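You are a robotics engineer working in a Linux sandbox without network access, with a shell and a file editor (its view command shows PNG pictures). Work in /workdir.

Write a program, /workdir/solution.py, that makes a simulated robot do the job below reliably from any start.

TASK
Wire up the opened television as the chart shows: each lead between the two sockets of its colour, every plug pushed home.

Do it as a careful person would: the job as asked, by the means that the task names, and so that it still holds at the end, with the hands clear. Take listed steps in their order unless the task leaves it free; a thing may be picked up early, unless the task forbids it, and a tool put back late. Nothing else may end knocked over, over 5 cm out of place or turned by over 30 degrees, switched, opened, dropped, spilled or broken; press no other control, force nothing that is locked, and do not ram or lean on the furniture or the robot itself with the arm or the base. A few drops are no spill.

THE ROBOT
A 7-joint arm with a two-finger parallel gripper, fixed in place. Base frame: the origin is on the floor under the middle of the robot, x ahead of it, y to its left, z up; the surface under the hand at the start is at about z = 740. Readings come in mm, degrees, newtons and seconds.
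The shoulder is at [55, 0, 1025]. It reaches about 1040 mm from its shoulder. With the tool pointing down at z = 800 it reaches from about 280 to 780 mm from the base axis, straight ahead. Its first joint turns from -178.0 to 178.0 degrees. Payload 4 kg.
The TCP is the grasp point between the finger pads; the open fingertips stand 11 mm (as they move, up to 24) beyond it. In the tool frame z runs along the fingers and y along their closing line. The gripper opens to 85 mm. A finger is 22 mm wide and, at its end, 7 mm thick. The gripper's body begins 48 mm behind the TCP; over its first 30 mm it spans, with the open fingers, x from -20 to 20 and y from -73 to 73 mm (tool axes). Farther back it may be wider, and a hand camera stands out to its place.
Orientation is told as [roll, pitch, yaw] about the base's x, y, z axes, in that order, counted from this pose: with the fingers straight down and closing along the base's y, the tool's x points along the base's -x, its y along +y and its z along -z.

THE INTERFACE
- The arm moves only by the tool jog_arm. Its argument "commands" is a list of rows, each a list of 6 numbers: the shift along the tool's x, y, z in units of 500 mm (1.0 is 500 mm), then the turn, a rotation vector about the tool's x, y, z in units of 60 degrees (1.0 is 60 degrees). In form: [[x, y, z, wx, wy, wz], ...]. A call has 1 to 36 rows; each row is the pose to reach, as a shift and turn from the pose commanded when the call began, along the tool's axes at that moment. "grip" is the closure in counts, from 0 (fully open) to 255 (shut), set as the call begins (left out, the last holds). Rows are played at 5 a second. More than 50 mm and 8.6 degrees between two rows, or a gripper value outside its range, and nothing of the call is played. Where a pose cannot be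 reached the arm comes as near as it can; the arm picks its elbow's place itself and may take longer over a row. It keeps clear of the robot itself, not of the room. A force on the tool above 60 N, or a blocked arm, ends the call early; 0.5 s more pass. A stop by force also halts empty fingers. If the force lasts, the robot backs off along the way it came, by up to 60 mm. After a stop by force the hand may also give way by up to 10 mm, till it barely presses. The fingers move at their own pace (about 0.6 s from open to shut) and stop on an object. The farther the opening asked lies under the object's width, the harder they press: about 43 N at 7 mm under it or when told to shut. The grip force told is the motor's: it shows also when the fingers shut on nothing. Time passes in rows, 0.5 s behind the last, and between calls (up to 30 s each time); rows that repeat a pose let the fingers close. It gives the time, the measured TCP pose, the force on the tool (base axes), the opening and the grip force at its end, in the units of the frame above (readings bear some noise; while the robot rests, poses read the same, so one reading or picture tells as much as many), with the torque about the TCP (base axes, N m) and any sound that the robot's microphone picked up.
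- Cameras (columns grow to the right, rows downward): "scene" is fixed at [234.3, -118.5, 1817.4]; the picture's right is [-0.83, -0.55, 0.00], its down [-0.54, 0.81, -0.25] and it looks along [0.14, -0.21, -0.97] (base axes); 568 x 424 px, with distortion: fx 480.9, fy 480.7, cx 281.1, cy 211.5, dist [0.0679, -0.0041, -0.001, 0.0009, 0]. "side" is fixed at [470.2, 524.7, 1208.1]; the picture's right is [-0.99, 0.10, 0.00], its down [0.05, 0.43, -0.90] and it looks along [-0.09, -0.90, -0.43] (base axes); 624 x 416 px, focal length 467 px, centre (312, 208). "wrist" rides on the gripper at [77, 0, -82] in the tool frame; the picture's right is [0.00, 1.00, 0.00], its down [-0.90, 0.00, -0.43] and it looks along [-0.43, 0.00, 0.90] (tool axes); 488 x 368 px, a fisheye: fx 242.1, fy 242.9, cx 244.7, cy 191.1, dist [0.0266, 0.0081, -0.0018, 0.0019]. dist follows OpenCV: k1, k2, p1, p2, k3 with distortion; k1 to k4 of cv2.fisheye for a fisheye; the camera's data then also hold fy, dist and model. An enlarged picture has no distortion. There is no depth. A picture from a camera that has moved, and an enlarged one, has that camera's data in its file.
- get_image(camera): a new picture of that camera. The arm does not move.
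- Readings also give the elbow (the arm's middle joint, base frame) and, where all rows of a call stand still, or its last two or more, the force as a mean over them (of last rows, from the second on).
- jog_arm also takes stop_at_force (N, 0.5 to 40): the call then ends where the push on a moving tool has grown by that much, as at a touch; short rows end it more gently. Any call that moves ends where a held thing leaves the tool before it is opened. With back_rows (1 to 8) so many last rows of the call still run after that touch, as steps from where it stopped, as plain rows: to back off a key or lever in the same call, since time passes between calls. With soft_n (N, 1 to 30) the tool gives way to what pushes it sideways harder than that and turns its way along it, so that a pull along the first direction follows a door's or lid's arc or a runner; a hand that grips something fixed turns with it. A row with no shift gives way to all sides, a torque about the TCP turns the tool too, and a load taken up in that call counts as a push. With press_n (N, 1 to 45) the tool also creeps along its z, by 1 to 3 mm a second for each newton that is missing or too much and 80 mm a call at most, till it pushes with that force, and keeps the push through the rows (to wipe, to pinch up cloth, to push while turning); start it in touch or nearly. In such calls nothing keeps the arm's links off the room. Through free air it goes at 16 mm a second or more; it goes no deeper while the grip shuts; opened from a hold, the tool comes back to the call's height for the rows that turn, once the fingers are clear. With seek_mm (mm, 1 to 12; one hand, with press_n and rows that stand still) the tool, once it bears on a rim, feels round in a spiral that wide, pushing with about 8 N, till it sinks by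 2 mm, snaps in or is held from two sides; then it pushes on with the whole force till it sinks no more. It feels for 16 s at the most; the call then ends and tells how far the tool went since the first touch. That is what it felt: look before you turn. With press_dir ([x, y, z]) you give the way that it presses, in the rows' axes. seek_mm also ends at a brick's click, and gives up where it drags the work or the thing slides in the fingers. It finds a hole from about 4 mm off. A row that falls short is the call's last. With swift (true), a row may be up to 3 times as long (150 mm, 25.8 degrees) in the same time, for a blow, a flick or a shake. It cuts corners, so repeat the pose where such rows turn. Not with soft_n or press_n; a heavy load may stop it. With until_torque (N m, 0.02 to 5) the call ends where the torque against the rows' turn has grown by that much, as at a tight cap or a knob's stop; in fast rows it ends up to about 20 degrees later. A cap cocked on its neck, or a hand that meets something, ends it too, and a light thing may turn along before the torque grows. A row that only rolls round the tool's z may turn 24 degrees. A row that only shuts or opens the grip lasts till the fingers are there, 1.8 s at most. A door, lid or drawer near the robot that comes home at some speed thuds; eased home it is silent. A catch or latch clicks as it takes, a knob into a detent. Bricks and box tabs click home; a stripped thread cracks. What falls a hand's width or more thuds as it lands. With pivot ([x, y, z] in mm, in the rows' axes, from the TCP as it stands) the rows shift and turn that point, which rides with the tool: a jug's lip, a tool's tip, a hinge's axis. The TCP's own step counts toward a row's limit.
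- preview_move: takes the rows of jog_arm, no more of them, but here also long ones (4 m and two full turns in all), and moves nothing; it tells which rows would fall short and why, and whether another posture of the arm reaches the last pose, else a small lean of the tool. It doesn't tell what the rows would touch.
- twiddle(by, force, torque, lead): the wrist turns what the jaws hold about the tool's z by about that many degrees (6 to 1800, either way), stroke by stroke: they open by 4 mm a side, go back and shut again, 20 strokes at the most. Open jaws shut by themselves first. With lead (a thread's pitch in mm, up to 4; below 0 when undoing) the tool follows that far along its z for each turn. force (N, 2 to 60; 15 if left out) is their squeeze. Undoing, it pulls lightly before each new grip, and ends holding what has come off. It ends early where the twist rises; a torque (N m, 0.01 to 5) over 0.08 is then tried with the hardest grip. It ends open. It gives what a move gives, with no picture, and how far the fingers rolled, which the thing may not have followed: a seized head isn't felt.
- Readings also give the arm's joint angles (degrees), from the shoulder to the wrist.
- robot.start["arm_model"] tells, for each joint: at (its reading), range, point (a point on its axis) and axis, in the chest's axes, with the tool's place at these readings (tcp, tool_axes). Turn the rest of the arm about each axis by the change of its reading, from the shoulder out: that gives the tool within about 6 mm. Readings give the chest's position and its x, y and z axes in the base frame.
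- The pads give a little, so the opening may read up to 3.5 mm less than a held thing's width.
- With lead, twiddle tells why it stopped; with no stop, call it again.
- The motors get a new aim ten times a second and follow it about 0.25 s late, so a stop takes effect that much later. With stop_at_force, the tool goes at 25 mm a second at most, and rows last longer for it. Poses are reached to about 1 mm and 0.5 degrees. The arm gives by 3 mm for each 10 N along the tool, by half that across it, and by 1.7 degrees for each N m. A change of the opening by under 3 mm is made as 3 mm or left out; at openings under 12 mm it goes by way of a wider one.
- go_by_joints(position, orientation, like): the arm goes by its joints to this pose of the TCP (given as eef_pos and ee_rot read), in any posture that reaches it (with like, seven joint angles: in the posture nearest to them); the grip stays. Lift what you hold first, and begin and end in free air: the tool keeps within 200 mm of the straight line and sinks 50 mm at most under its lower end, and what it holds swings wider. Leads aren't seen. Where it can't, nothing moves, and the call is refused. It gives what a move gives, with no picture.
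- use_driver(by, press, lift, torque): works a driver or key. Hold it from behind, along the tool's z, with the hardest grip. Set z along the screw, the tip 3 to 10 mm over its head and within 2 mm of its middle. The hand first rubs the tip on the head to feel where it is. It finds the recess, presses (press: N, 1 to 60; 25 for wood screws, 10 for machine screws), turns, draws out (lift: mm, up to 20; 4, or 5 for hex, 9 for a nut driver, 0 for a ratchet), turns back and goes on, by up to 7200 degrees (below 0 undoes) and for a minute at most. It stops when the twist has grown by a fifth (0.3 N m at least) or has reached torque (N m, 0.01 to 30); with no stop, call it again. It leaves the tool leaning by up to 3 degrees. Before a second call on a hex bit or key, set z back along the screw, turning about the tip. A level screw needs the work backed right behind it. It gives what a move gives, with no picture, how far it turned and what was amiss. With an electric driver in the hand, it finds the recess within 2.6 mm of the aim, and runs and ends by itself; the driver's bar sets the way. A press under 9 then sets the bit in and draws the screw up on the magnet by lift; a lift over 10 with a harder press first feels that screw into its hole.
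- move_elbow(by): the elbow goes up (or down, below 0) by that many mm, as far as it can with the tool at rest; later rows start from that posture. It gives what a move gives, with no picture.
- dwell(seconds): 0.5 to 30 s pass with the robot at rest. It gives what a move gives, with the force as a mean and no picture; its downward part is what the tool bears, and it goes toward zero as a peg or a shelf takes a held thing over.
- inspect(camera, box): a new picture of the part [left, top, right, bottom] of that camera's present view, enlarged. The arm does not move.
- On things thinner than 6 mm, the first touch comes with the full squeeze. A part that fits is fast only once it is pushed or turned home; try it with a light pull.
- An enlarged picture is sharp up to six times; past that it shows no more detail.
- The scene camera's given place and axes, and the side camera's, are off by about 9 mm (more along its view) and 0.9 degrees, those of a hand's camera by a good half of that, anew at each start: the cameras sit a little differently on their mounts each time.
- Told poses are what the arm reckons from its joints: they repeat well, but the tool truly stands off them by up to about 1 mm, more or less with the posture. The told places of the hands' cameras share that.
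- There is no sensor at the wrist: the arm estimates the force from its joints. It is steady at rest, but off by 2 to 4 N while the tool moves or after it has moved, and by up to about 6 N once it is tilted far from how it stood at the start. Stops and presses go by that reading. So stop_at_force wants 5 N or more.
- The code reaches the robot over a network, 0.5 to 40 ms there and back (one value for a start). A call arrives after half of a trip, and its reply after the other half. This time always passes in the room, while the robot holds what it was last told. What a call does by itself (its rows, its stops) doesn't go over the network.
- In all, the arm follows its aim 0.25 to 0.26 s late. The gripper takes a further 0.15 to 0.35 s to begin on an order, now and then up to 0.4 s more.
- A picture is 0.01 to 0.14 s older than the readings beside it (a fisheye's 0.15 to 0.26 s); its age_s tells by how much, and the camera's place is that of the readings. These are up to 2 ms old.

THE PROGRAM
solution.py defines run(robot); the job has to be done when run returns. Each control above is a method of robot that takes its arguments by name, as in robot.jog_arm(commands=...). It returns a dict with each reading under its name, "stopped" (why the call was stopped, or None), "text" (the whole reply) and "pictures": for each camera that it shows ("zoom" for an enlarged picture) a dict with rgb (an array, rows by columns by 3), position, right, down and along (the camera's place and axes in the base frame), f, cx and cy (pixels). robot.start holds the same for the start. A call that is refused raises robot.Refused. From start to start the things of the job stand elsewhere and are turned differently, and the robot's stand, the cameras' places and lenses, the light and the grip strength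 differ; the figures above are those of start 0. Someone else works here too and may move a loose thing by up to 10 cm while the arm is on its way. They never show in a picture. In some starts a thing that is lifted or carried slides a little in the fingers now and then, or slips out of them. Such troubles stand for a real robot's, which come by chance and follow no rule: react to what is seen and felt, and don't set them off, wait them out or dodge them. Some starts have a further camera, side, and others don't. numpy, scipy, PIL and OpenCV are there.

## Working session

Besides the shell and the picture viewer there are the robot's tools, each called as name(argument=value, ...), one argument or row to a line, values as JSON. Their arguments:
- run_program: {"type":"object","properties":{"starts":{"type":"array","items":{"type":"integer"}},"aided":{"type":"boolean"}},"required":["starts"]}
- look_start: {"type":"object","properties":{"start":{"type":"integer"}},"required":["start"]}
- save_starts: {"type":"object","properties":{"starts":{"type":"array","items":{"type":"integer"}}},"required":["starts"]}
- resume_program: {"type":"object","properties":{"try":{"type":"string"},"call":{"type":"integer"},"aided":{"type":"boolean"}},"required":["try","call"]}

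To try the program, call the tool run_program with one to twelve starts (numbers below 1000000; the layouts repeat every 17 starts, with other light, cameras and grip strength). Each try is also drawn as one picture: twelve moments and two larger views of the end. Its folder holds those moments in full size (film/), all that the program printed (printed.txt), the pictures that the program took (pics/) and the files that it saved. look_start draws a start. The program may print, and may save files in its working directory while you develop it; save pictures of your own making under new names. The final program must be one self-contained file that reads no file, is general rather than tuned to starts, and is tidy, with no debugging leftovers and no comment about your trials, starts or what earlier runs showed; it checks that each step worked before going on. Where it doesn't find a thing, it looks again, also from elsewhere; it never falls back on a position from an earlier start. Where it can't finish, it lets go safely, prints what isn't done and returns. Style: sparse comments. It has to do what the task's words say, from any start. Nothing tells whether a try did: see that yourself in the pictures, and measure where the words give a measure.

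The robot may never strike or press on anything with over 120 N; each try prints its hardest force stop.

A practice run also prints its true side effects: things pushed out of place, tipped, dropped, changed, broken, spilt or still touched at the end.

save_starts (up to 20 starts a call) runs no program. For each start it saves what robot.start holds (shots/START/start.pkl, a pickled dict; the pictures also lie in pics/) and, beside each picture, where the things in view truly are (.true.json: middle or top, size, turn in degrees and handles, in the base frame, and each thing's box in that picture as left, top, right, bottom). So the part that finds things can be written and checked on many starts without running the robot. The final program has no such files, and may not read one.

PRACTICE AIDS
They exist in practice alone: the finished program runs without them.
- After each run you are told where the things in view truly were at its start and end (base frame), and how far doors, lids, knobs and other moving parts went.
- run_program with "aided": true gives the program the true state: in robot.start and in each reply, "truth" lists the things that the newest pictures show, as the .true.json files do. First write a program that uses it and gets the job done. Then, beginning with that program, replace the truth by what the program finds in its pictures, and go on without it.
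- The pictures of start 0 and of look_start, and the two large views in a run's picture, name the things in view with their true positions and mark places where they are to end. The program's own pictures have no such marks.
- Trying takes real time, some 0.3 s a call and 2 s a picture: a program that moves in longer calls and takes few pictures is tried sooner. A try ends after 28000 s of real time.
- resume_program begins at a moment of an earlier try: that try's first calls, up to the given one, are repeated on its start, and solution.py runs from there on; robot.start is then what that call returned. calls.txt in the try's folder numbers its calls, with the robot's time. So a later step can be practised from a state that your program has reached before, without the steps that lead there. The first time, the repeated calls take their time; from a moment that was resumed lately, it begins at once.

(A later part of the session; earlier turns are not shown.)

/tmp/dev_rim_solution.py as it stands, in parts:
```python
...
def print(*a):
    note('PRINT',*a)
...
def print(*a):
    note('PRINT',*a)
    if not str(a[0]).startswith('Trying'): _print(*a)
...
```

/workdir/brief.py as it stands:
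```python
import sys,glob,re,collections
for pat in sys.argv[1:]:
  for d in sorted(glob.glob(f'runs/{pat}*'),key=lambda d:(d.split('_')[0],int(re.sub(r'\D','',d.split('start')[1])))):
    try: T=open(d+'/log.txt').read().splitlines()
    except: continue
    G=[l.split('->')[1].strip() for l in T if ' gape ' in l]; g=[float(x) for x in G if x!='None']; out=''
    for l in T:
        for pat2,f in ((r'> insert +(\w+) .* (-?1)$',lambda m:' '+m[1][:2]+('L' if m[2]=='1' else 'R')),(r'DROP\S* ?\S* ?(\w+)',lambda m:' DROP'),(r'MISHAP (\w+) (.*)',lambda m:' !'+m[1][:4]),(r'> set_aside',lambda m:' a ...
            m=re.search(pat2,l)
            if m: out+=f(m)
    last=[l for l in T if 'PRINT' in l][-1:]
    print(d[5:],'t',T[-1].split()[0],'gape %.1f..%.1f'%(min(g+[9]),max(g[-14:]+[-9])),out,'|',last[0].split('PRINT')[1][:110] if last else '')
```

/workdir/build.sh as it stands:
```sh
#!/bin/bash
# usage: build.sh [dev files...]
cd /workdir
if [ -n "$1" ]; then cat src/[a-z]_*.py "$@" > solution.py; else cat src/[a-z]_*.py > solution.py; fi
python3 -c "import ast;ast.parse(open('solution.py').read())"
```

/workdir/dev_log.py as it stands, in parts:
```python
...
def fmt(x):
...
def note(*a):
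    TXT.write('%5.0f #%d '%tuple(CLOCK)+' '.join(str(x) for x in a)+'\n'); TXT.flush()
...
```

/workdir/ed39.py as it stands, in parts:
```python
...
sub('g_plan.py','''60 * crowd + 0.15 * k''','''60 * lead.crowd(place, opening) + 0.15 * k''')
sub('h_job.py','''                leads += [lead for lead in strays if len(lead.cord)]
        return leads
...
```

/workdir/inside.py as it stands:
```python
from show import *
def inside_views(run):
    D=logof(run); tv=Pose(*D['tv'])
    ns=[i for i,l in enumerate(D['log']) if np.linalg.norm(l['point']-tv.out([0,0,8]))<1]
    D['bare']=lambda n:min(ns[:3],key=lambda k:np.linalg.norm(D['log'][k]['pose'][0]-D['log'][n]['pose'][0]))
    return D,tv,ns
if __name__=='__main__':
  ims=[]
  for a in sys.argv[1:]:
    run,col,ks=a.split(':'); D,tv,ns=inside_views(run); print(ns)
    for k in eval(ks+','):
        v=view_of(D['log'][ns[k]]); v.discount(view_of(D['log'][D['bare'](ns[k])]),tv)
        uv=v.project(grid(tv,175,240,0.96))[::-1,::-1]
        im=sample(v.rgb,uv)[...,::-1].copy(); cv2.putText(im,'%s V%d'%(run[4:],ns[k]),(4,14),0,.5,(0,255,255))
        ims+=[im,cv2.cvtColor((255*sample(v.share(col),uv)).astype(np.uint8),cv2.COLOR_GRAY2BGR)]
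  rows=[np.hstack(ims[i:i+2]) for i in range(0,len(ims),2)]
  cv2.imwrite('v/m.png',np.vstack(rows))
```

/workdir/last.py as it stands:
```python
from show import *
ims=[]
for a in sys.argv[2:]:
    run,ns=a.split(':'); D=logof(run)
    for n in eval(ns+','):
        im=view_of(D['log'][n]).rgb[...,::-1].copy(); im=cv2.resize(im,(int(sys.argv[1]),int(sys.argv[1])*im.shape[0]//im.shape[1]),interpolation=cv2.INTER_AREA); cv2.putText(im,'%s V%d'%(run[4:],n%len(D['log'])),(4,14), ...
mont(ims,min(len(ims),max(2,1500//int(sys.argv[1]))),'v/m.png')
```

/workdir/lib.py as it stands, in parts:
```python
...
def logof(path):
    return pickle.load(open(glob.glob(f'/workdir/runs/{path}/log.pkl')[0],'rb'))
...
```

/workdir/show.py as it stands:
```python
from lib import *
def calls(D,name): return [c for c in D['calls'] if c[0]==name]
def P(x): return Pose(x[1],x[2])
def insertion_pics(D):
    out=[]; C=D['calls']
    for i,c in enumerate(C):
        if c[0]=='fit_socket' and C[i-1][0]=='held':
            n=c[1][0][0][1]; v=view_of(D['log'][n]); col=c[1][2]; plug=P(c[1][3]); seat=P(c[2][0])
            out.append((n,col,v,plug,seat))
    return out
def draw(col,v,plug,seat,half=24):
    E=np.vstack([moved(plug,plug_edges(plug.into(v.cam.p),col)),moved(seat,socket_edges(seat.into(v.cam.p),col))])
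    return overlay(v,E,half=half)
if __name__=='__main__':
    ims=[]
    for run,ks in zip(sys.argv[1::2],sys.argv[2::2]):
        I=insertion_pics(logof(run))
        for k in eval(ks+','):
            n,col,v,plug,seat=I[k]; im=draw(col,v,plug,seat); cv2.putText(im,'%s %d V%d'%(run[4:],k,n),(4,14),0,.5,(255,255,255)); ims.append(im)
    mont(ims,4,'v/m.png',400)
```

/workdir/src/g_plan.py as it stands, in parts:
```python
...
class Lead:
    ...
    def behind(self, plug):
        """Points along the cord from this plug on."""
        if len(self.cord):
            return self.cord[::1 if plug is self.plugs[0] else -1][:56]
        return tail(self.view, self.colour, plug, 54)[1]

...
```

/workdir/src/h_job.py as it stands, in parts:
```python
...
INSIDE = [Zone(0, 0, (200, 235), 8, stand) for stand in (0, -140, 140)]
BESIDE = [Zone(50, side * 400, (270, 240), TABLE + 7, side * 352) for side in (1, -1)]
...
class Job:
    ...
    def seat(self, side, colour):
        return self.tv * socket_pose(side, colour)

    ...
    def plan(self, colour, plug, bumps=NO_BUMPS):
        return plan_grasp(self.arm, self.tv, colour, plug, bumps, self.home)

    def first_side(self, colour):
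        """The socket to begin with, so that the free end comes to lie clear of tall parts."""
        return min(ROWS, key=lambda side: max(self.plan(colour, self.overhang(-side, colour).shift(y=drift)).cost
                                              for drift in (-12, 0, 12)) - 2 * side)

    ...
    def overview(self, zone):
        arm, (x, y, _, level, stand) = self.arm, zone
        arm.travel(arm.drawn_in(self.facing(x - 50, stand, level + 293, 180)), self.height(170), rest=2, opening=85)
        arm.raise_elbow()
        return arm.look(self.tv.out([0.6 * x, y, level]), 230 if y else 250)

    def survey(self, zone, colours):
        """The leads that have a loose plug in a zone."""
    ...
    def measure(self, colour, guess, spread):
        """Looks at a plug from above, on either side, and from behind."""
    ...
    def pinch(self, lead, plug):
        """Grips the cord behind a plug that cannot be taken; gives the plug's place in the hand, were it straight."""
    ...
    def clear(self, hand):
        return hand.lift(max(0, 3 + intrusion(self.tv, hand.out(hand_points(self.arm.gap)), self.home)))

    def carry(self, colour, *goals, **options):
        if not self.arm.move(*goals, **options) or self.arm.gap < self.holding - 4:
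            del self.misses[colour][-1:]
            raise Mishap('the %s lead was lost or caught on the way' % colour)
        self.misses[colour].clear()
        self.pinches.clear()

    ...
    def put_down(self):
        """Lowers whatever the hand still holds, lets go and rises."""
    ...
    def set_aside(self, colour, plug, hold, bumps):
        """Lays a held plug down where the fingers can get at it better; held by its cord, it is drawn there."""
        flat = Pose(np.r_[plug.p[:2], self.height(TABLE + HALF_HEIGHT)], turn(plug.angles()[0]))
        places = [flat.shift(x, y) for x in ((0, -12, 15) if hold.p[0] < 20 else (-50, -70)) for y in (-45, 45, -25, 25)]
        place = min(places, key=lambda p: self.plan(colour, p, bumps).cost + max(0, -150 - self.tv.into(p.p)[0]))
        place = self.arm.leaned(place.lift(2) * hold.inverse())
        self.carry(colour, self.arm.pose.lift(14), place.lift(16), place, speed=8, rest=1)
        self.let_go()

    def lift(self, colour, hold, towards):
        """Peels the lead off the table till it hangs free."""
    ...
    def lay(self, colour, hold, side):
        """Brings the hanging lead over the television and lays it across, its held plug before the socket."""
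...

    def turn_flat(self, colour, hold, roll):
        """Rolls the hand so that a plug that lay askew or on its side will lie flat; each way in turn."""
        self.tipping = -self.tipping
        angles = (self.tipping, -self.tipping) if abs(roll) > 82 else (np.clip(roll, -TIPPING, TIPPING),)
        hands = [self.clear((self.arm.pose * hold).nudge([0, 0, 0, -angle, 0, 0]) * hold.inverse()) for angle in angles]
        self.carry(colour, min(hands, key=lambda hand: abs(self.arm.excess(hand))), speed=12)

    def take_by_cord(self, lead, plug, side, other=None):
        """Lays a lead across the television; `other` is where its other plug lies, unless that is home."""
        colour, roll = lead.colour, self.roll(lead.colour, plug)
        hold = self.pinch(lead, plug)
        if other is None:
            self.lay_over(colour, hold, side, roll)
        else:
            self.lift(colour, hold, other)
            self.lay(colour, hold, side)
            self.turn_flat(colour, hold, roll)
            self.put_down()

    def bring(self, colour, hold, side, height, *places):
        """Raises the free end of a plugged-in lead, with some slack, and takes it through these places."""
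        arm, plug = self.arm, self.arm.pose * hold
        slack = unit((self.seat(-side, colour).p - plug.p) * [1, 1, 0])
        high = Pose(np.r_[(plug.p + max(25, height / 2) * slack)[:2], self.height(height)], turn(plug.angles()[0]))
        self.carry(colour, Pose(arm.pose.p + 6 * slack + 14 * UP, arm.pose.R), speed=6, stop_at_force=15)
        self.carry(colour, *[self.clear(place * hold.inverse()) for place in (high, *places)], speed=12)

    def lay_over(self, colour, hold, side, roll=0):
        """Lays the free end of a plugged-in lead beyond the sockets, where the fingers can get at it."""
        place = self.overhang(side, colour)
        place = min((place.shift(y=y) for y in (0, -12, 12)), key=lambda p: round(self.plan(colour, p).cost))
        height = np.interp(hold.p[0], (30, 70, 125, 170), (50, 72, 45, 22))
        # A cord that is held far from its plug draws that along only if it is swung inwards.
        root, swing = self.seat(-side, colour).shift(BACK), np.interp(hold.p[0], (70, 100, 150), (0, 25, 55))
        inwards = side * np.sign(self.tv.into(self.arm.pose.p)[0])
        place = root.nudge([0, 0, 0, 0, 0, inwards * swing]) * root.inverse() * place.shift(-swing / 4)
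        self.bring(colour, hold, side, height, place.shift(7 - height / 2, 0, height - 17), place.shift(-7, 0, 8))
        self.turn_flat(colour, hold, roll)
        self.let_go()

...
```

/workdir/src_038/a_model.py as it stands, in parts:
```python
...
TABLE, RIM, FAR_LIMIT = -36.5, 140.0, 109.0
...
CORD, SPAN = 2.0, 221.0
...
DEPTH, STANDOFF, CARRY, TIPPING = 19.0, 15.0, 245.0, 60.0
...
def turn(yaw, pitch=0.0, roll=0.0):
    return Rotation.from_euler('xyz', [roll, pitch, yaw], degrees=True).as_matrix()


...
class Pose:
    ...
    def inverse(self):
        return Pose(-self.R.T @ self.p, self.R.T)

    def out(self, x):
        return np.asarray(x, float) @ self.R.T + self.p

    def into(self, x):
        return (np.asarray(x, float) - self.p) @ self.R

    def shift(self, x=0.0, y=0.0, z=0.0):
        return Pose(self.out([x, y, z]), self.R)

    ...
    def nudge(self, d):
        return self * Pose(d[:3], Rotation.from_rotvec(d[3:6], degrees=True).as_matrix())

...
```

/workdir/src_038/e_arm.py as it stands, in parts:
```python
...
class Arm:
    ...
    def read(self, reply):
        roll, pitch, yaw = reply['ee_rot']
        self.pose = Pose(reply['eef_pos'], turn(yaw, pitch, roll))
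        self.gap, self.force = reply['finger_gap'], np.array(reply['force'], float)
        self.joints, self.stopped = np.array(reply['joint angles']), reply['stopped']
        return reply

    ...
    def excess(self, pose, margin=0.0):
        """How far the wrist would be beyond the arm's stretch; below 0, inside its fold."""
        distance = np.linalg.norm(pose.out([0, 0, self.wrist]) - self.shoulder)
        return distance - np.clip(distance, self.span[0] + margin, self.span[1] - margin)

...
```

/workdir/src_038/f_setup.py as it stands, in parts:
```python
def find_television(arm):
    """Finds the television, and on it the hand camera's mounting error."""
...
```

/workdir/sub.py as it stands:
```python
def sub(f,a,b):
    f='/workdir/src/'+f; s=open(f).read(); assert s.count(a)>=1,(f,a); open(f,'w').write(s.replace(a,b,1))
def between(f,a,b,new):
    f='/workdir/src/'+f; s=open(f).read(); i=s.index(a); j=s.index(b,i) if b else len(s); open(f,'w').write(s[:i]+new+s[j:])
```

```bash
cd /workdir; ./build.sh; python3 brief.py 040; for s in 30645 11231 51011 51028; do echo; grep -E '> (begin|take |set_aside)|MISHAP|STOPPED|  pinch ->' runs/040_start$s/log.txt | awk '$1>205 && $1<400' | cut -c1-200 | head -9; done; python3 - <<'E'
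from show import *
a=[]
for s in (30645,11231,51011):
    D=logof('040_start%d'%s); tv=Pose(*D['tv']); ns=[i for i,l in enumerate(D['log']) if np.linalg.norm(l['point']-tv.out([30,400,TABLE+7]))<1]
    a.append('040_start%d:%d,%d'%(s,ns[4],ns[5]))
import os; os.system('python3 last.py 500 '+' '.join(a))
E
```

```text
040_start11231 t 439 gape -0.4..0.7  puL puR reR reL !take P79 aside grL grR orR orL |  Not done, no plug is home in these sockets: left blue, left yellow, left white, right blue, right yellow, rig
040_start30645 t 451 gape -0.8..0.2  puL puR reR reL !take P79 aside grL grR orR orL |  Not done, no plug is home in these sockets: left blue, left yellow, left white, right blue, right yellow, rig
040_start51011 t 432 gape -0.6..0.6  puL puR reR reL !take P82 aside grL grR orR orL |  Not done, no plug is home in these sockets: left blue, left yellow, left white, right blue, right yellow, rig
040_start51028 t 425 gape -0.7..0.2  puL puR reR reL !take P79 aside grL grR orR orL |  Not done, no plug is home in these sockets: left blue, left yellow, left white, right blue, right yellow, rig

  219 #144 > begin  [L(orange cov0.0 cl1.83 [[676.0, -386.0], [483.0, -283.0]]), L(green cov1.0 cl1.85 [[584.0, -404.0], [453.0, -231.0]])]
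  227 #150 > take  orange P(481.60 -282.65 746.57|152.3 1.7 -1.5) G(28.5 P(492.55 -280.46 774.01|152.3 1.7 14.5) o21)
  227 #150 MISHAP take there is no room for the fingers beside the orange plug gap 27.5
  238 #156 > begin  [L(green cov1.0 cl1.90 [[585.0, -404.0], [453.0, -231.0]]), L(orange cov0.0 cl1.66 [[677.0, -386.0], [484.0, -284.0]])]
  249 #160    pinch -> P(79.83 0.00 -22.00|0.0 0.0 0.0) F[0.6 0.7 1.2] gap 3.2 P(552.90 -315.90 764.20|154.2 0.0 0.2) j3 3
  249 #160 > set_aside  orange P(483.70 -283.65 747.15|148.0 0.0 0.0) P(79.83 0.00 -22.00|0.0 0.0 0.0) A(220, 4)
  263 #167 > begin  [L(green cov0.0 cl1.92 [[585.0, -404.0], [453.0, -231.0]]), L(orange cov0.0 cl1.88 [[728.0, -404.0], [554.0, -272.0]])]
  271 #173 > take  green P(451.90 -228.90 746.07|132.0 -0.2 -2.5) G(2.2 P(456.32 -235.12 766.10|132.0 -0.2 -2.5) o18)
  312 #199 > take  green P(209.10 -537.35 791.64|-134.8 8.9 0.5) G(2.0 P(212.14 -534.07 811.57|-134.8 8.9 0.5) o25)

  219 #147 > begin  [L(orange cov0.0 cl1.92 [[676.0, -384.0], [484.0, -282.0]]), L(green cov1.0 cl1.93 [[584.0, -402.0], [452.0, -228.0]])]
  227 #153 > take  orange P(482.36 -281.65 746.15|152.5 -0.4 -0.4) G(27.5 P(492.66 -278.51 773.05|152.5 -0.4 15.6) o21)
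  227 #153 MISHAP take there is no room for the fingers beside the orange plug gap 27.6
  237 #159 > begin  [L(green cov1.0 cl1.97 [[584.0, -402.0], [452.0, -228.0]]), L(orange cov0.0 cl1.73 [[676.0, -384.0], [483.0, -282.0]])]
  247 #163    pinch -> P(79.87 0.00 -22.00|0.0 0.0 0.0) F[ 0.2 -0.2 -0.6] gap 3.1 P(552.60 -313.40 763.90|154.1 -0.1 0.2) j3 2
  247 #163 > set_aside  orange P(482.53 -281.50 746.36|155.0 0.0 0.0) P(79.87 0.00 -22.00|0.0 0.0 0.0) A(220, 4)
  261 #170 > begin  [L(green cov0.0 cl2.03 [[585.0, -402.0], [452.0, -228.0]]), L(orange cov0.0 cl2.01 [[724.0, -393.0], [553.0, -261.0]])]
  268 #176 > take  green P(452.43 -227.84 746.51|132.1 -0.3 1.0) G(0.5 P(457.77 -233.25 765.47|132.1 -0.3 1.0) o21)
  310 #202 > take  green P(205.95 -531.85 792.64|-137.2 5.9 4.1) G(1.7 P(209.07 -527.09 812.25|-137.2 5.9 4.1) o25)

  214 #142 > begin  [L(orange cov0.0 cl1.99 [[676.0, -384.0], [482.0, -282.0]]), L(green cov1.0 cl2.01 [[584.0, -403.0], [452.0, -229.0]])]
  221 #148 > take  orange P(481.35 -281.70 747.48|152.4 1.6 1.1) G(21.3 P(491.09 -282.00 774.27|152.4 1.6 9.1) o21)
  221 #148 MISHAP take there is no room for the fingers beside the orange plug gap 27.6
  232 #154 > begin  [L(green cov1.0 cl2.00 [[584.0, -403.0], [452.0, -229.0]]), L(orange cov0.0 cl1.76 [[676.0, -384.0], [482.0, -282.0]])]
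  242 #158    pinch -> P(82.18 0.00 -22.00|0.0 0.0 0.0) F[ 0.  -0.4  0.1] gap 3.2 P(553.70 -315.90 765.20|154.4 -0.1 0.2) j3 -8
  242 #158 > set_aside  orange P(481.65 -281.86 747.22|148.0 0.0 0.0) P(82.18 0.00 -22.00|0.0 0.0 0.0) A(220, 4)
  256 #165 > begin  [L(green cov0.0 cl2.04 [[584.0, -403.0], [452.0, -229.0]]), L(orange cov0.0 cl2.01 [[727.0, -401.0], [553.0, -270.0]])]
  262 #171 > take  green P(451.58 -227.75 746.35|132.2 -1.4 -0.5) G(1.2 P(456.79 -233.78 765.87|132.2 -1.4 -0.5) o21)
  304 #197 > take  green P(209.00 -536.43 792.83|-134.2 10.1 2.6) G(2.2 P(211.21 -532.92 812.83|-134.2 10.1 2.6) o25)

  213 #143 > take  orange P(480.92 -282.50 745.43|152.1 0.4 -0.6) G(31.4 P(490.97 -279.11 773.41|152.1 0.4 15.4) o21)
  213 #143 MISHAP take there is no room for the fingers beside the orange plug gap 27.6
  224 #149 > begin  [L(green cov1.0 cl2.01 [[583.0, -404.0], [453.0, -230.0]]), L(orange cov0.0 cl1.79 [[675.0, -386.0], [482.0, -283.0]])]
  233 #153    pinch -> P(79.72 0.00 -22.00|0.0 0.0 0.0) F[-0.9  1.6  0.1] gap 2.9 P(551.80 -314.90 764.10|154.3 0.1 0.1) j3 1
  233 #153 > set_aside  orange P(482.45 -282.84 746.61|148.0 0.0 0.0) P(79.72 0.00 -22.00|0.0 0.0 0.0) A(220, 4)
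  246 #160 > begin  [L(green cov0.0 cl2.08 [[584.0, -403.0], [453.0, -229.0]]), L(orange cov0.0 cl2.06 [[724.0, -407.0], [554.0, -271.0]])]
  254 #166 > take  green P(451.31 -229.11 745.93|132.1 0.3 1.1) G(0.5 P(456.55 -234.33 765.26|132.1 0.3 1.1) o25)
  294 #192 > take  green P(208.58 -537.04 791.34|-134.9 8.4 5.8) G(2.2 P(210.51 -532.37 811.14|-134.9 8.4 5.8) o25)
  324 #213 > begin  [L(orange cov0.0 cl2.08 [[724.0, -407.0], [553.0, -271.0]])]
```

View /workdir/v/m.png

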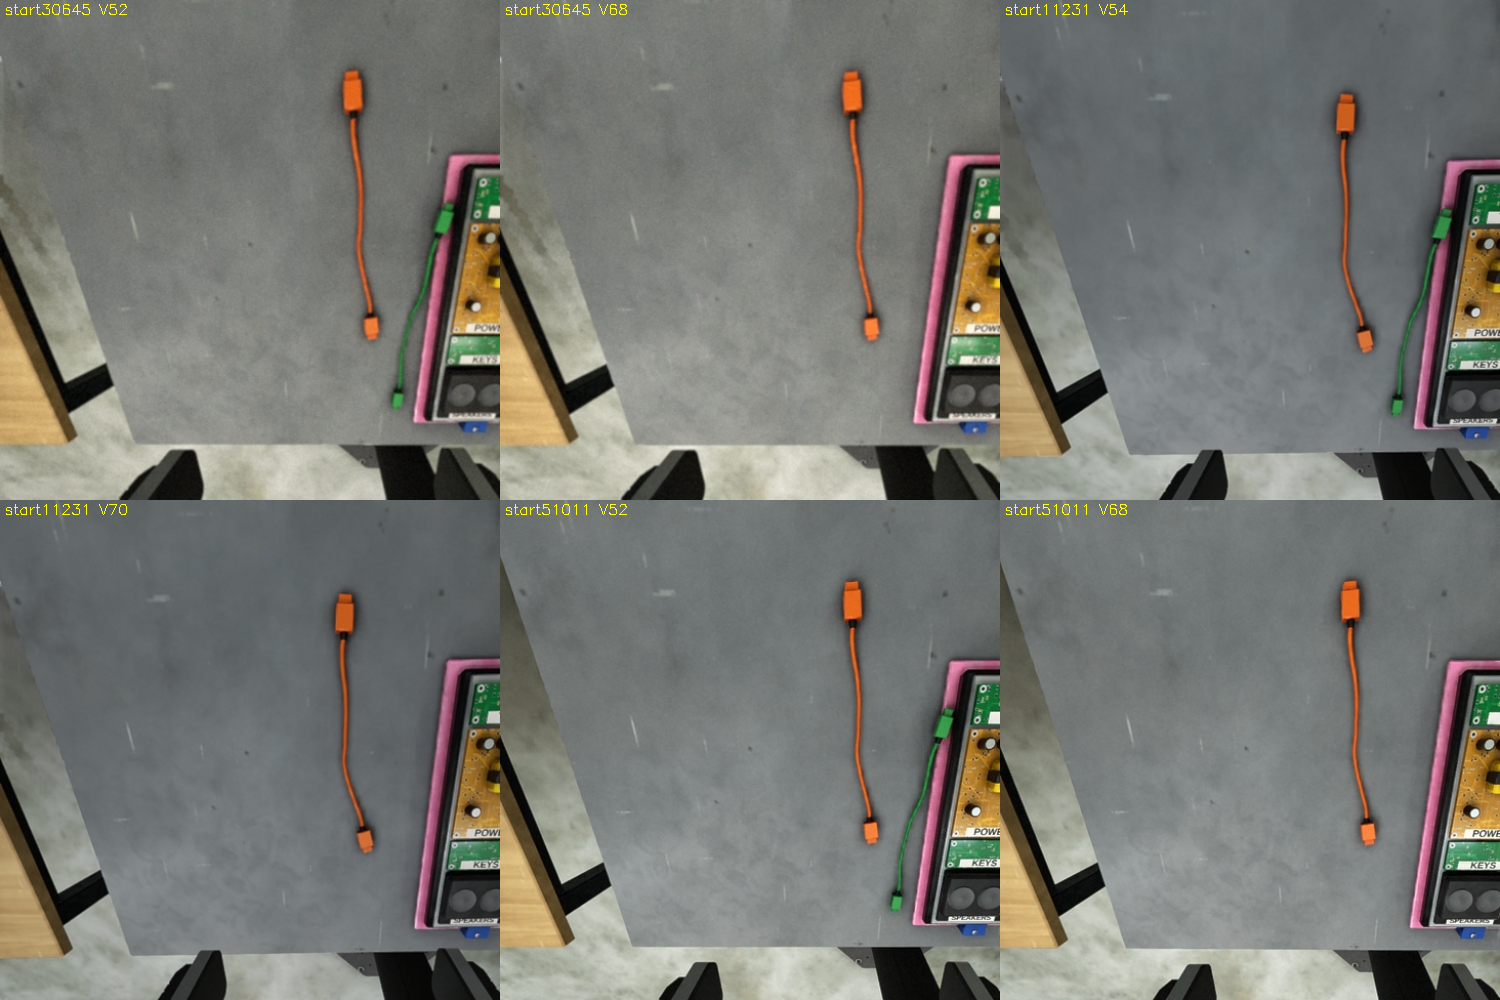

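```bash
cd /workdir; python3 - <<'E'
from sub import *
sub('h_job.py','''        places = [flat.shift(x, y) for x in ((0, -12, 15) if hold.p[0] < 20 else (-50, -70)) for y in (-45, 45, -25, 25)]
''','''        along = (0, -12, 15) if hold.p[0] < 20 else (-50, -70)
        places = [flat.shift(x, y) for x in along for y in (-45, 45, -25, 25)]
''')
E
rm -rf src_040; cp -r src src_040
cat > dev_side.py <<'E'
DONE=set(); _begin=Job.begin; _tbc=Job.take_by_cord
def begin_side(self,leads):
    fresh=[l for l in leads if l.colour not in DONE and len(l.plugs)>1 and l.covered<0.3 and self.tv.into(l.plugs[0].p)[2]<-20]
    if not fresh or any(l.colour in DONE for l in leads): return _begin(self,leads)
    _,lead,k=min(((self.plan(l.colour,p).cost,l,k) for l in fresh for k,p in enumerate(l.plugs)),key=lambda o:o[0])
    DONE.add(lead.colour); note('DROP side',lead.colour)
    self.pinches+=list(lead.behind(lead.plugs[k])[:26]); 
    _tbc(self,lead,lead.plugs[k],self.first_side(lead.colour),lead.plugs[1-k].p)
Job.begin=begin_side
def tbc(self,lead,plug,side,other=None):
    roll=self.roll(lead.colour,plug)
    if other is None or abs(roll)<TIPPING: return _tbc(self,lead,plug,side,other)
    note('INPLACE',lead.colour,roll)
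    hold=self.pinch(lead,plug)
    self.carry(lead.colour,self.arm.pose.lift(14),speed=5,stop_at_force=12)
    self.turn_flat(lead.colour,hold,roll); self.put_down()
Job.take_by_cord=tbc
E
./build.sh dev_log.py dev_side.py dev3.py
```

```text
(no output)
```

run_program(
  starts=[51000,51003,51005,51009],
)

```text
start 51000: the program ran to its end; ended at 946 s after 556 calls; force stops 0; side effects: none; picture: runs/041_start51000/film.png
truly, at the start (base frame, mm): red lead middle [491.0, -131.0, 743.0]; red plug middle [418.0, -49.0, 746.0], turned 41.0 degrees; red plug middle [564.0, -215.0, 746.0], turned -139.0 degrees; green lead middle [648.0, -139.0, 743.0]; green plug middle [542.0, -110.0, 747.0], turned 76.0 degrees; green plug middle [753.0, -172.0, 746.0], turned -108.0 degrees; orange lead middle [567.0, -121.0, 743.0]; orange plug middle [489.0, -43.0, 746.0], turned 47.0 degrees; orange plug middle [643.0, -202.0, 746.0], turned -136.0 degrees; purple lead middle [615.0, -12.0, 743.0]; purple plug middle [526.0, 54.0, 746.0], turned 53.0 degrees; purple plug middle [702.0, -80.0, 746.0], turned -127.0 degrees; yellow lead middle [135.0, -487.0, 743.0]; yellow plug middle [58.0, -407.0, 746.0], turned 44.0 degrees; yellow plug middle [211.0, -568.0, 746.0], turned -136.0 degrees; blue lead middle [225.0, -567.0, 744.0]
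truly, at the end (base frame, mm): red lead middle [413.0, -399.0, 777.0]; red plug middle [345.0, -470.0, 784.0], turned 134.0 degrees; red plug middle [443.0, -318.0, 785.0], turned -45.0 degrees; green lead middle [288.0, -290.0, 778.0]; green plug middle [363.0, -237.0, 785.0], turned -44.0 degrees; green plug middle [210.0, -335.0, 785.0], turned 136.0 degrees; orange lead middle [402.0, -413.0, 780.0]; orange plug middle [372.0, -496.0, 784.0], turned 135.0 degrees; orange plug middle [470.0, -345.0, 785.0], turned -46.0 degrees; purple lead middle [324.0, -326.0, 776.0]; purple plug middle [389.0, -264.0, 784.0], turned -44.0 degrees; purple plug middle [238.0, -362.0, 784.0], turned 135.0 degrees; yellow lead middle [337.0, -342.0, 780.0]; yellow plug middle [291.0, -416.0, 785.0], turned 136.0 degrees; yellow plug middle [416.0, -291.0, 785.0], turned -46.0 degrees; blue lead middle [408.0, -408.0, 780.0]

start 51003: the program ran to its end; ended at 2601 s after 1338 calls; force stops 0; side effects: none; picture: runs/041_start51003/film.png
truly, at the start (base frame, mm): red lead middle [362.0, 283.0, 744.0]; red plug middle [252.0, 288.0, 746.0], turned 86.0 degrees; red plug middle [473.0, 279.0, 747.0], turned -91.0 degrees; green lead middle [428.0, 281.0, 743.0]; green plug middle [325.0, 322.0, 746.0], turned 68.0 degrees; green plug middle [530.0, 239.0, 746.0], turned -111.0 degrees; orange lead middle [364.0, 366.0, 744.0]; orange plug middle [257.0, 339.0, 746.0], turned 104.0 degrees; orange plug middle [471.0, 392.0, 747.0], turned -76.0 degrees; purple lead middle [433.0, 384.0, 743.0]; purple plug middle [333.0, 432.0, 746.0], turned 65.0 degrees; purple plug middle [532.0, 337.0, 746.0], turned -115.0 degrees; yellow lead middle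 [399.0, -284.0, 743.0]; yellow plug middle [289.0, -289.0, 746.0], turned 93.0 degrees; yellow plug middle [510.0, -279.0, 746.0], turned -87.0 degrees; blue lead middle [511.0, -293.0, 743.0]
truly, at the end (base frame, mm): red lead middle [475.0, 8.0, 778.0]; red plug middle [476.0, -88.0, 785.0], turned 179.0 degrees; red plug middle [438.0, 88.0, 785.0], turned 0.0 degrees; green lead middle [311.0, -30.0, 776.0]; green plug middle [297.0, 78.0, 777.0], turned -167.0 degrees; green plug middle [300.0, -136.0, 786.0], turned -9.0 degrees; orange lead middle [512.0, 9.0, 777.0]; orange plug middle [514.0, -88.0, 784.0], turned 179.0 degrees; orange plug middle [476.0, 88.0, 785.0], turned 0.0 degrees; purple lead middle [362.0, -3.0, 776.0]; purple plug middle [362.0, 88.0, 784.0], turned 1.0 degrees; purple plug middle [324.0, -88.0, 784.0], turned 180.0 degrees; yellow lead middle [420.0, 3.0, 779.0]; yellow plug middle [400.0, 88.0, 785.0], turned 1.0 degrees; yellow plug middle [400.0, -88.0, 785.0], turned 179.0 degrees; blue lead middle [478.0, 0.0, 779.0]

start 51005: the program ran to its end; ended at 1501 s after 884 calls; force stops 0; side effects: none; picture: runs/041_start51005/film.png
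truly, at the start (base frame, mm): red lead middle [437.0, -133.0, 743.0]; red plug middle [346.0, -70.0, 746.0], turned 55.0 degrees; red plug middle [527.0, -197.0, 746.0], turned -125.0 degrees; green lead middle [554.0, -142.0, 743.0]; green plug middle [479.0, -61.0, 746.0], turned 44.0 degrees; green plug middle [630.0, -221.0, 746.0], turned -134.0 degrees; orange lead middle [501.0, -111.0, 745.0]; orange plug middle [401.0, -63.0, 746.0], turned 60.0 degrees; orange plug middle [605.0, -144.0, 747.0], turned -100.0 degrees; purple lead middle [651.0, -59.0, 743.0]; purple plug middle [581.0, 26.0, 746.0], turned 39.0 degrees; purple plug middle [720.0, -146.0, 746.0], turned -141.0 degrees; yellow lead middle [60.0, -584.0, 743.0]; yellow plug middle [30.0, -477.0, 746.0], turned 15.0 degrees; yellow plug middle [88.0, -691.0, 746.0], turned -165.0 degrees; blue lead middle [105.0, -642.0, 745.0]
truly, at the end (base frame, mm): red lead middle [342.0, -400.0, 779.0]; red plug middle [274.0, -470.0, 785.0], turned 135.0 degrees; red plug middle [372.0, -318.0, 784.0], turned -44.0 degrees; green lead middle [226.0, -300.0, 778.0]; green plug middle [292.0, -237.0, 784.0], turned -44.0 degrees; green plug middle [140.0, -335.0, 785.0], turned 134.0 degrees; orange lead middle [332.0, -414.0, 777.0]; orange plug middle [301.0, -497.0, 784.0], turned 135.0 degrees; orange plug middle [399.0, -345.0, 784.0], turned -45.0 degrees; purple lead middle [254.0, -325.0, 777.0]; purple plug middle [319.0, -264.0, 784.0], turned -44.0 degrees; purple plug middle [167.0, -362.0, 783.0], turned 135.0 degrees; yellow lead middle [253.0, -379.0, 781.0]; yellow plug middle [288.0, -276.0, 778.0], turned -98.0 degrees; yellow plug middle [187.0, -464.0, 784.0], turned 21.0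 degrees; blue lead middle [340.0, -415.0, 779.0]

start 51009: the program ran to its end; ended at 1910 s after 1104 calls; force stops 0; side effects: none; picture: runs/041_start51009/film.png
truly, at the start (base frame, mm): red lead middle [666.0, -180.0, 743.0]; red plug middle [590.0, -100.0, 746.0], turned 43.0 degrees; red plug middle [742.0, -261.0, 746.0], turned -136.0 degrees; green lead middle [795.0, -129.0, 743.0]; green plug middle [708.0, -61.0, 746.0], turned 49.0 degrees; green plug middle [887.0, -191.0, 746.0], turned -122.0 degrees; orange lead middle [748.0, -145.0, 743.0]; orange plug middle [675.0, -62.0, 746.0], turned 34.0 degrees; orange plug middle [836.0, -210.0, 746.0], turned -120.0 degrees; purple lead middle [887.0, -83.0, 743.0]; purple plug middle [786.0, -40.0, 746.0], turned 67.0 degrees; purple plug middle [989.0, -127.0, 746.0], turned -113.0 degrees; yellow lead middle [367.0, -641.0, 743.0]; yellow plug middle [285.0, -566.0, 746.0], turned 47.0 degrees; yellow plug middle [448.0, -716.0, 746.0], turned -133.0 degrees; blue lead middle [214.0, -571.0, 743.0]
truly, at the end (base frame, mm): red lead middle [554.0, -398.0, 778.0]; red plug middle [486.0, -470.0, 784.0], turned 135.0 degrees; red plug middle [585.0, -318.0, 784.0], turned -45.0 degrees; green lead middle [419.0, -274.0, 780.0]; green plug middle [504.0, -237.0, 784.0], turned -45.0 degrees; green plug middle [352.0, -335.0, 784.0], turned 136.0 degrees; orange lead middle [581.0, -426.0, 777.0]; orange plug middle [514.0, -497.0, 784.0], turned 134.0 degrees; orange plug middle [612.0, -345.0, 784.0], turned -45.0 degrees; purple lead middle [436.0, -336.0, 780.0]; purple plug middle [523.0, -268.0, 778.0], turned 131.0 degrees; purple plug middle [355.0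, -411.0, 784.0], turned -131.0 degrees; yellow lead middle [484.0, -337.0, 781.0]; yellow plug middle [558.0, -291.0, 785.0], turned 135.0 degrees; yellow plug middle [433.0, -416.0, 784.0], turned -45.0 degrees; blue lead middle [550.0, -408.0, 780.0]
```

```bash
cd /workdir; ./build.sh; cat > sides.py <<'E'
import glob,re,sys
for d in sorted(glob.glob('runs/%s*'%sys.argv[1])):
    T=open(d+'/log.txt').read().splitlines(); out=''; print(d[5:],T[-1][-70:]); kind=''
    for l in T:
        m=re.search(r'DROP side (\w+)',l)
        if m: out+='\n   '+m[1]+':'; kind='L'
        m=re.search(r'> measure +(\w+)',l)
        if m: c=m[1][0]
        m=re.search(r'  measure -> P\(.*\|(\S+) (\S+) (\S+)\)',l)
        if m: out+=' %s%.0f'%(c,float(m[3]))
        if 'INPLACE' in l: kind='I'
        m=re.search(r'> take_by_cord(.*)',l)
        if m: kind='L' if m[1].rstrip().endswith(']') else 'h'
        m=re.search(r'  pinch -> P\((\d+)',l)
        if m: out+=' ['+kind+m[1]+']'
        m=re.search(r'MISHAP (\w+) (.*)',l)
        if m and 'on its side' not in l: out+=' !'+m[1][:4]
        m=re.search(r'> insert +(\w+) .* (-?1)$',l)
        if m: out+=' IN'
    print(out[1:])
E
python3 sides.py 041 | cut -c1-600
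```

```text
041_start51000   945 #555 PRINT All 14 plugs are home.
   red: [L131] r-3 IN r-4 IN
   purple: [L83] p-2 IN p5 IN
   green: [L132] g-1 IN g0 IN
   orange: [L84] o-2 IN o1 IN
   white: [L82] w-1 IN w-4 IN
   blue: !pinc b6 IN b6 IN
   yellow: [L83] y-1 IN y4 IN
041_start51003 ome in these sockets: left green, left white, right green, right white
   red: [L105] r-88 [I30] !begi r-1 IN r3 IN
   orange: [L133] o2 IN o3 IN
   purple: [L132] p-0 IN p9 IN
   green: [L132] g88 [I33] g86 g-88 [I33] g89 g89 [I30] g-90 !pinc !pinc !pinc g90 !pinc
   blue: !pinc y1 IN y0 IN w1 IN !inse w0 IN !inse w-2 IN !inse w-1 IN !inse w-0 IN !inse w-0 IN !inse w-1 IN !inse w1 IN !inse w-1 IN !inse w-1 IN !inse w-1 IN !inse w-1 IN !inse w-0 IN !inse w-1 IN !inse w-1 IN !inse w-0 IN !inse w-0 IN !inse w-1 IN !inse w-2 IN !inse w1 IN !inse w-1 IN !inse w-2 IN !inse w-1 IN !inse w-0 IN !inse w-0 IN !inse w-1 IN !inse w-1 IN !inse w-1 IN !inse [I46] g90 g-89 !pinc !pinc [I84] g-89 !pinc g88 !pinc !pinc [I87] g89 !pinc b-3 IN b4 IN
041_start51005  Not done, no plug is home in these sockets: left yellow, right yellow
   orange: [L83] o2 IN o2 IN
   purple: [L81] p-1 IN p-0 IN
   green: [L81] g-1 IN g0 IN
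   red: [L82] r0 !take r0 IN r-0 IN
   blue: [L101] b89 b89 [I29] b-0 IN b6 IN
   white: [L81] w-0 IN w1 IN
   yellow: [L127] y88 !meas [I89] y88 y89 [I90] y89 [I87] y90 [I87] y89 y89 [I89] y-89 [I87] y90 [I85] y-90 y89 [I87] y-90 [I86] y89 y-90 [I87] y90 [I87] y89
041_start51009  Not done, no plug is home in these sockets: left purple, right purple
   orange: [L132] o-1 IN o4 IN
   green: [L127] g-90 g85 [I30] g-89 g-88 [I30] g-2 IN g2 IN
   purple: [L93] p90 [I32] p-90 [I32] p90 p-89 [I33] p-89 p-89 [I31] p90 p90 [I32] p89 p-90 [I32] p90 p-89 [I32] p90 p-90 [I31] p89 p-88 [I33] p88 p90 [I32]
   red: !pinc r2 IN r-0 IN
   blue: [L80] b1 IN b2 IN
   yellow: [L83] y90 y89 [I31] y-0 IN y-1 IN
   white: [L80] w2 IN w-2 IN !secu !meas g-1 !secu !take [h31] g-44 [h61] g-17 IN !inse g-14 IN !secu !meas g-90 [h66] !lay_ !meas g-7 !take [h60] g-10 IN
```

```bash
cd /workdir; python3 - <<'E'
from inside import *
import re,os
a=[]
for run,col in (('041_start51009','purple'),('041_start51005','yellow'),('041_start51003','green')):
    D,tv,ns=inside_views(run); k=2; hits=[]
    for l in open(f'runs/{run}/log.txt').read().splitlines():
        if re.search(r'> survey +\[0, 0,',l): k+=1
        if 'INPLACE '+col in l: hits.append(ns[k])
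    a.append('%s:%d,%d'%(run,hits[0],hits[3]))
os.system('python3 last.py 500 '+' '.join(a))
E
grep -E '  pinch ->|INPLACE|> put_down|measure ->' runs/041_start51009/log.txt | awk '$1>330 && $1<520' | cut -c1-170; ls -la --time-style=full-iso runs/041*/log.txt
```

```text
  338 #191    measure -> P(486.77 -236.12 777.21|47.4 10.3 -1.6) 
  385 #217    measure -> P(352.07 -396.36 792.98|-131.2 10.1 2.4) 
  425 #242    pinch -> P(93.78 0.00 -22.00|0.0 0.0 0.0) F[-0.9  0.5  3.1] gap 2.3 P(870.90 -72.40 766.90|153.5 15.9 -6.1) j3 -8
  440 #247 > put_down 
  457 #258    measure -> P(524.18 -271.43 776.77|38.2 0.4 89.8) 
  457 #258 > put_down 
  465 #262 INPLACE purple 89.83949518950777
  475 #266    pinch -> P(32.18 0.00 -22.00|0.0 0.0 0.0) F[-0.4 -0.8 -0.5] gap 2.3 P(500.30 -290.60 795.50|41.2 -0.4 0.1) j3 10
  480 #268 > put_down 
  499 #279    measure -> P(522.67 -270.04 778.31|32.4 0.8 -89.5) 
  499 #279 > put_down 
  508 #283 INPLACE purple -89.47173235965734
  518 #287    pinch -> P(32.51 0.00 -22.00|0.0 0.0 0.0) F[-0.6 -0.2  1.1] gap 2.3 P(498.00 -286.80 794.90|36.9 0.2 -0.1) j3 12
-rw-r--r-- 1 agent agent 32733 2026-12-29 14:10:34.406440439 +0000 runs/041_start51000/log.txt
-rw-r--r-- 1 agent agent 90137 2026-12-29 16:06:27.566128181 +0000 runs/041_start51003/log.txt
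-rw-r--r-- 1 agent agent 49786 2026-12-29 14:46:51.816700928 +0000 runs/041_start51005/log.txt
-rw-r--r-- 1 agent agent 69227 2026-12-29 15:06:58.955124509 +0000 runs/041_start51009/log.txt
```

View /workdir/v/m.png

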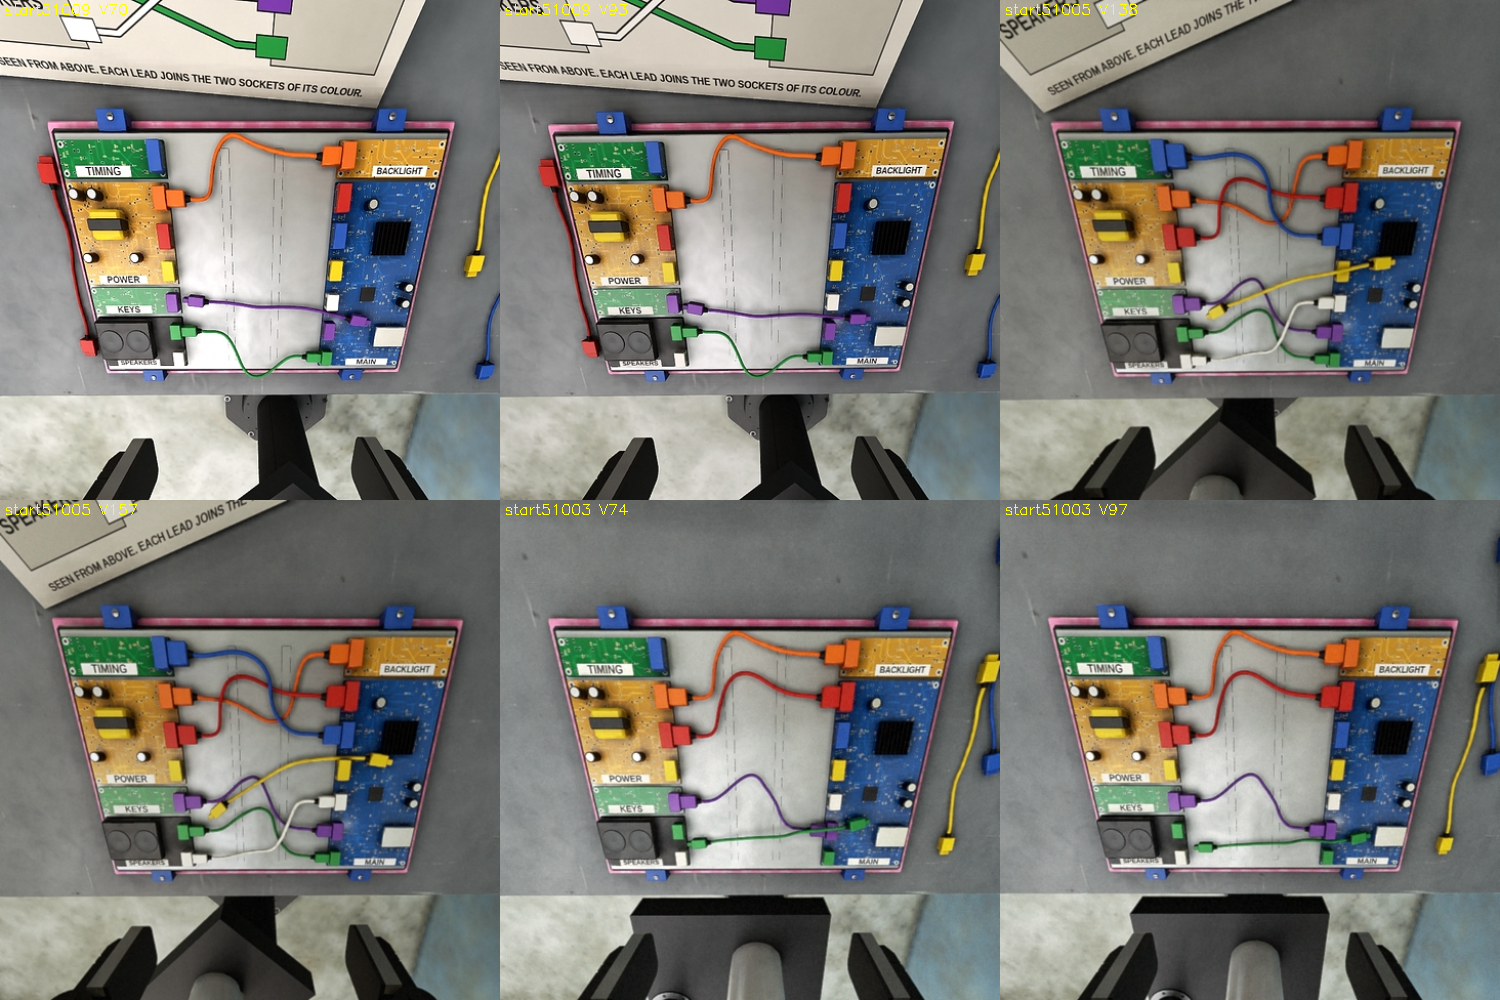

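```bash
cd /workdir; python3 - <<'E'
from sub import *
between('h_job.py','''    def turn_flat(self''','''    def take_by_cord''','''    def tipped(self, place, hold, roll):
        """The hold that rolls the hand so that a plug that lay askew or on its side will lie flat; each way in turn."""
        def awkward(hold):
            hand = place * hold.inverse()
            return self.tv.into(hand.shift(z=self.arm.wrist).p)[0] > 230, abs(self.arm.excess(hand)) // 40

        self.tipping = -self.tipping
        angles = (self.tipping, -self.tipping) if abs(roll) > 82 else (np.clip(roll, -TIPPING, TIPPING), 0)
        return min((hold.nudge([0, 0, 0, angle, 0, 0]) for angle in angles), key=awkward)

''')
sub('h_job.py','''            self.lay(colour, hold, side)
            self.turn_flat(colour, hold, roll)
''','''            self.lay(colour, self.tipped(self.seat(side, colour), hold, roll), side)
''')
sub('h_job.py','''        self.bring(colour, hold, side, height, place.shift(7 - height / 2, 0, height - 17), place.shift(-7, 0, 8))
        self.turn_flat(colour, hold, roll)
''','''        end = place.shift(-7, 0, 8)
        self.bring(colour, hold, side, height, place.shift(7 - height / 2, 0, height - 17), end)
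        self.carry(colour, self.clear(end * self.tipped(end, hold, roll).inverse()), speed=12)
''')
E
awk 'length>120{print FILENAME": "FNR}' src/*.py
cat > dev_flip.py <<'E'
def work_flip(self):
    self.tv=find_television(self.arm); self.bare={INSIDE[0]:self.overview(INSIDE[0])}
    leads=[l for l in self.survey(BESIDE[0],['red','orange','purple','green']) if l.covered<0.3 and len(l.plugs)>1]
    want=['purple','red','green','orange']; n=int(self.tv.p[0])%4; want=want[n:]+want[:n]
    lead=min(leads,key=lambda l:want.index(l.colour)); colour=lead.colour; side=self.first_side(colour)
    k=min((0,1),key=lambda k:self.plan(colour,lead.plugs[k]).cost)
    note('DROP side',colour)
    self.misses[colour]=[lead.plugs[k]*Pose([0,0,0],turn(0,0,90))]
    self.take_by_cord(lead,lead.plugs[k],side,lead.plugs[1-k].p)
    for _ in range(7):
        try:
            lead=self.survey(INSIDE[0],[colour])[0]
            k=min(range(len(lead.plugs)),key=lambda k:abs(self.tv.into(lead.plugs[k].p)[1]))
            plug=lead.plugs[k]; self.measure(colour,plug,20)
            self.misses[colour]=[plug*Pose([0,0,0],turn(0,0,90))]
            self.take_by_cord(lead,plug,side,lead.plugs[1-k].p if len(lead.plugs)>1 else plug.out([-SPAN,0,0]))
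        except (Mishap,IndexError) as e:
            note('PRINT',e); self.put_down()
Job.work=work_flip
_pd=Job.put_down
def pd(self):
    note('HAND',fmt(self.tv.inverse()*self.arm.pose)); _pd(self)
Job.put_down=pd
E
./build.sh dev_log.py dev_flip.py dev3.py
```

```text
(no output)
```

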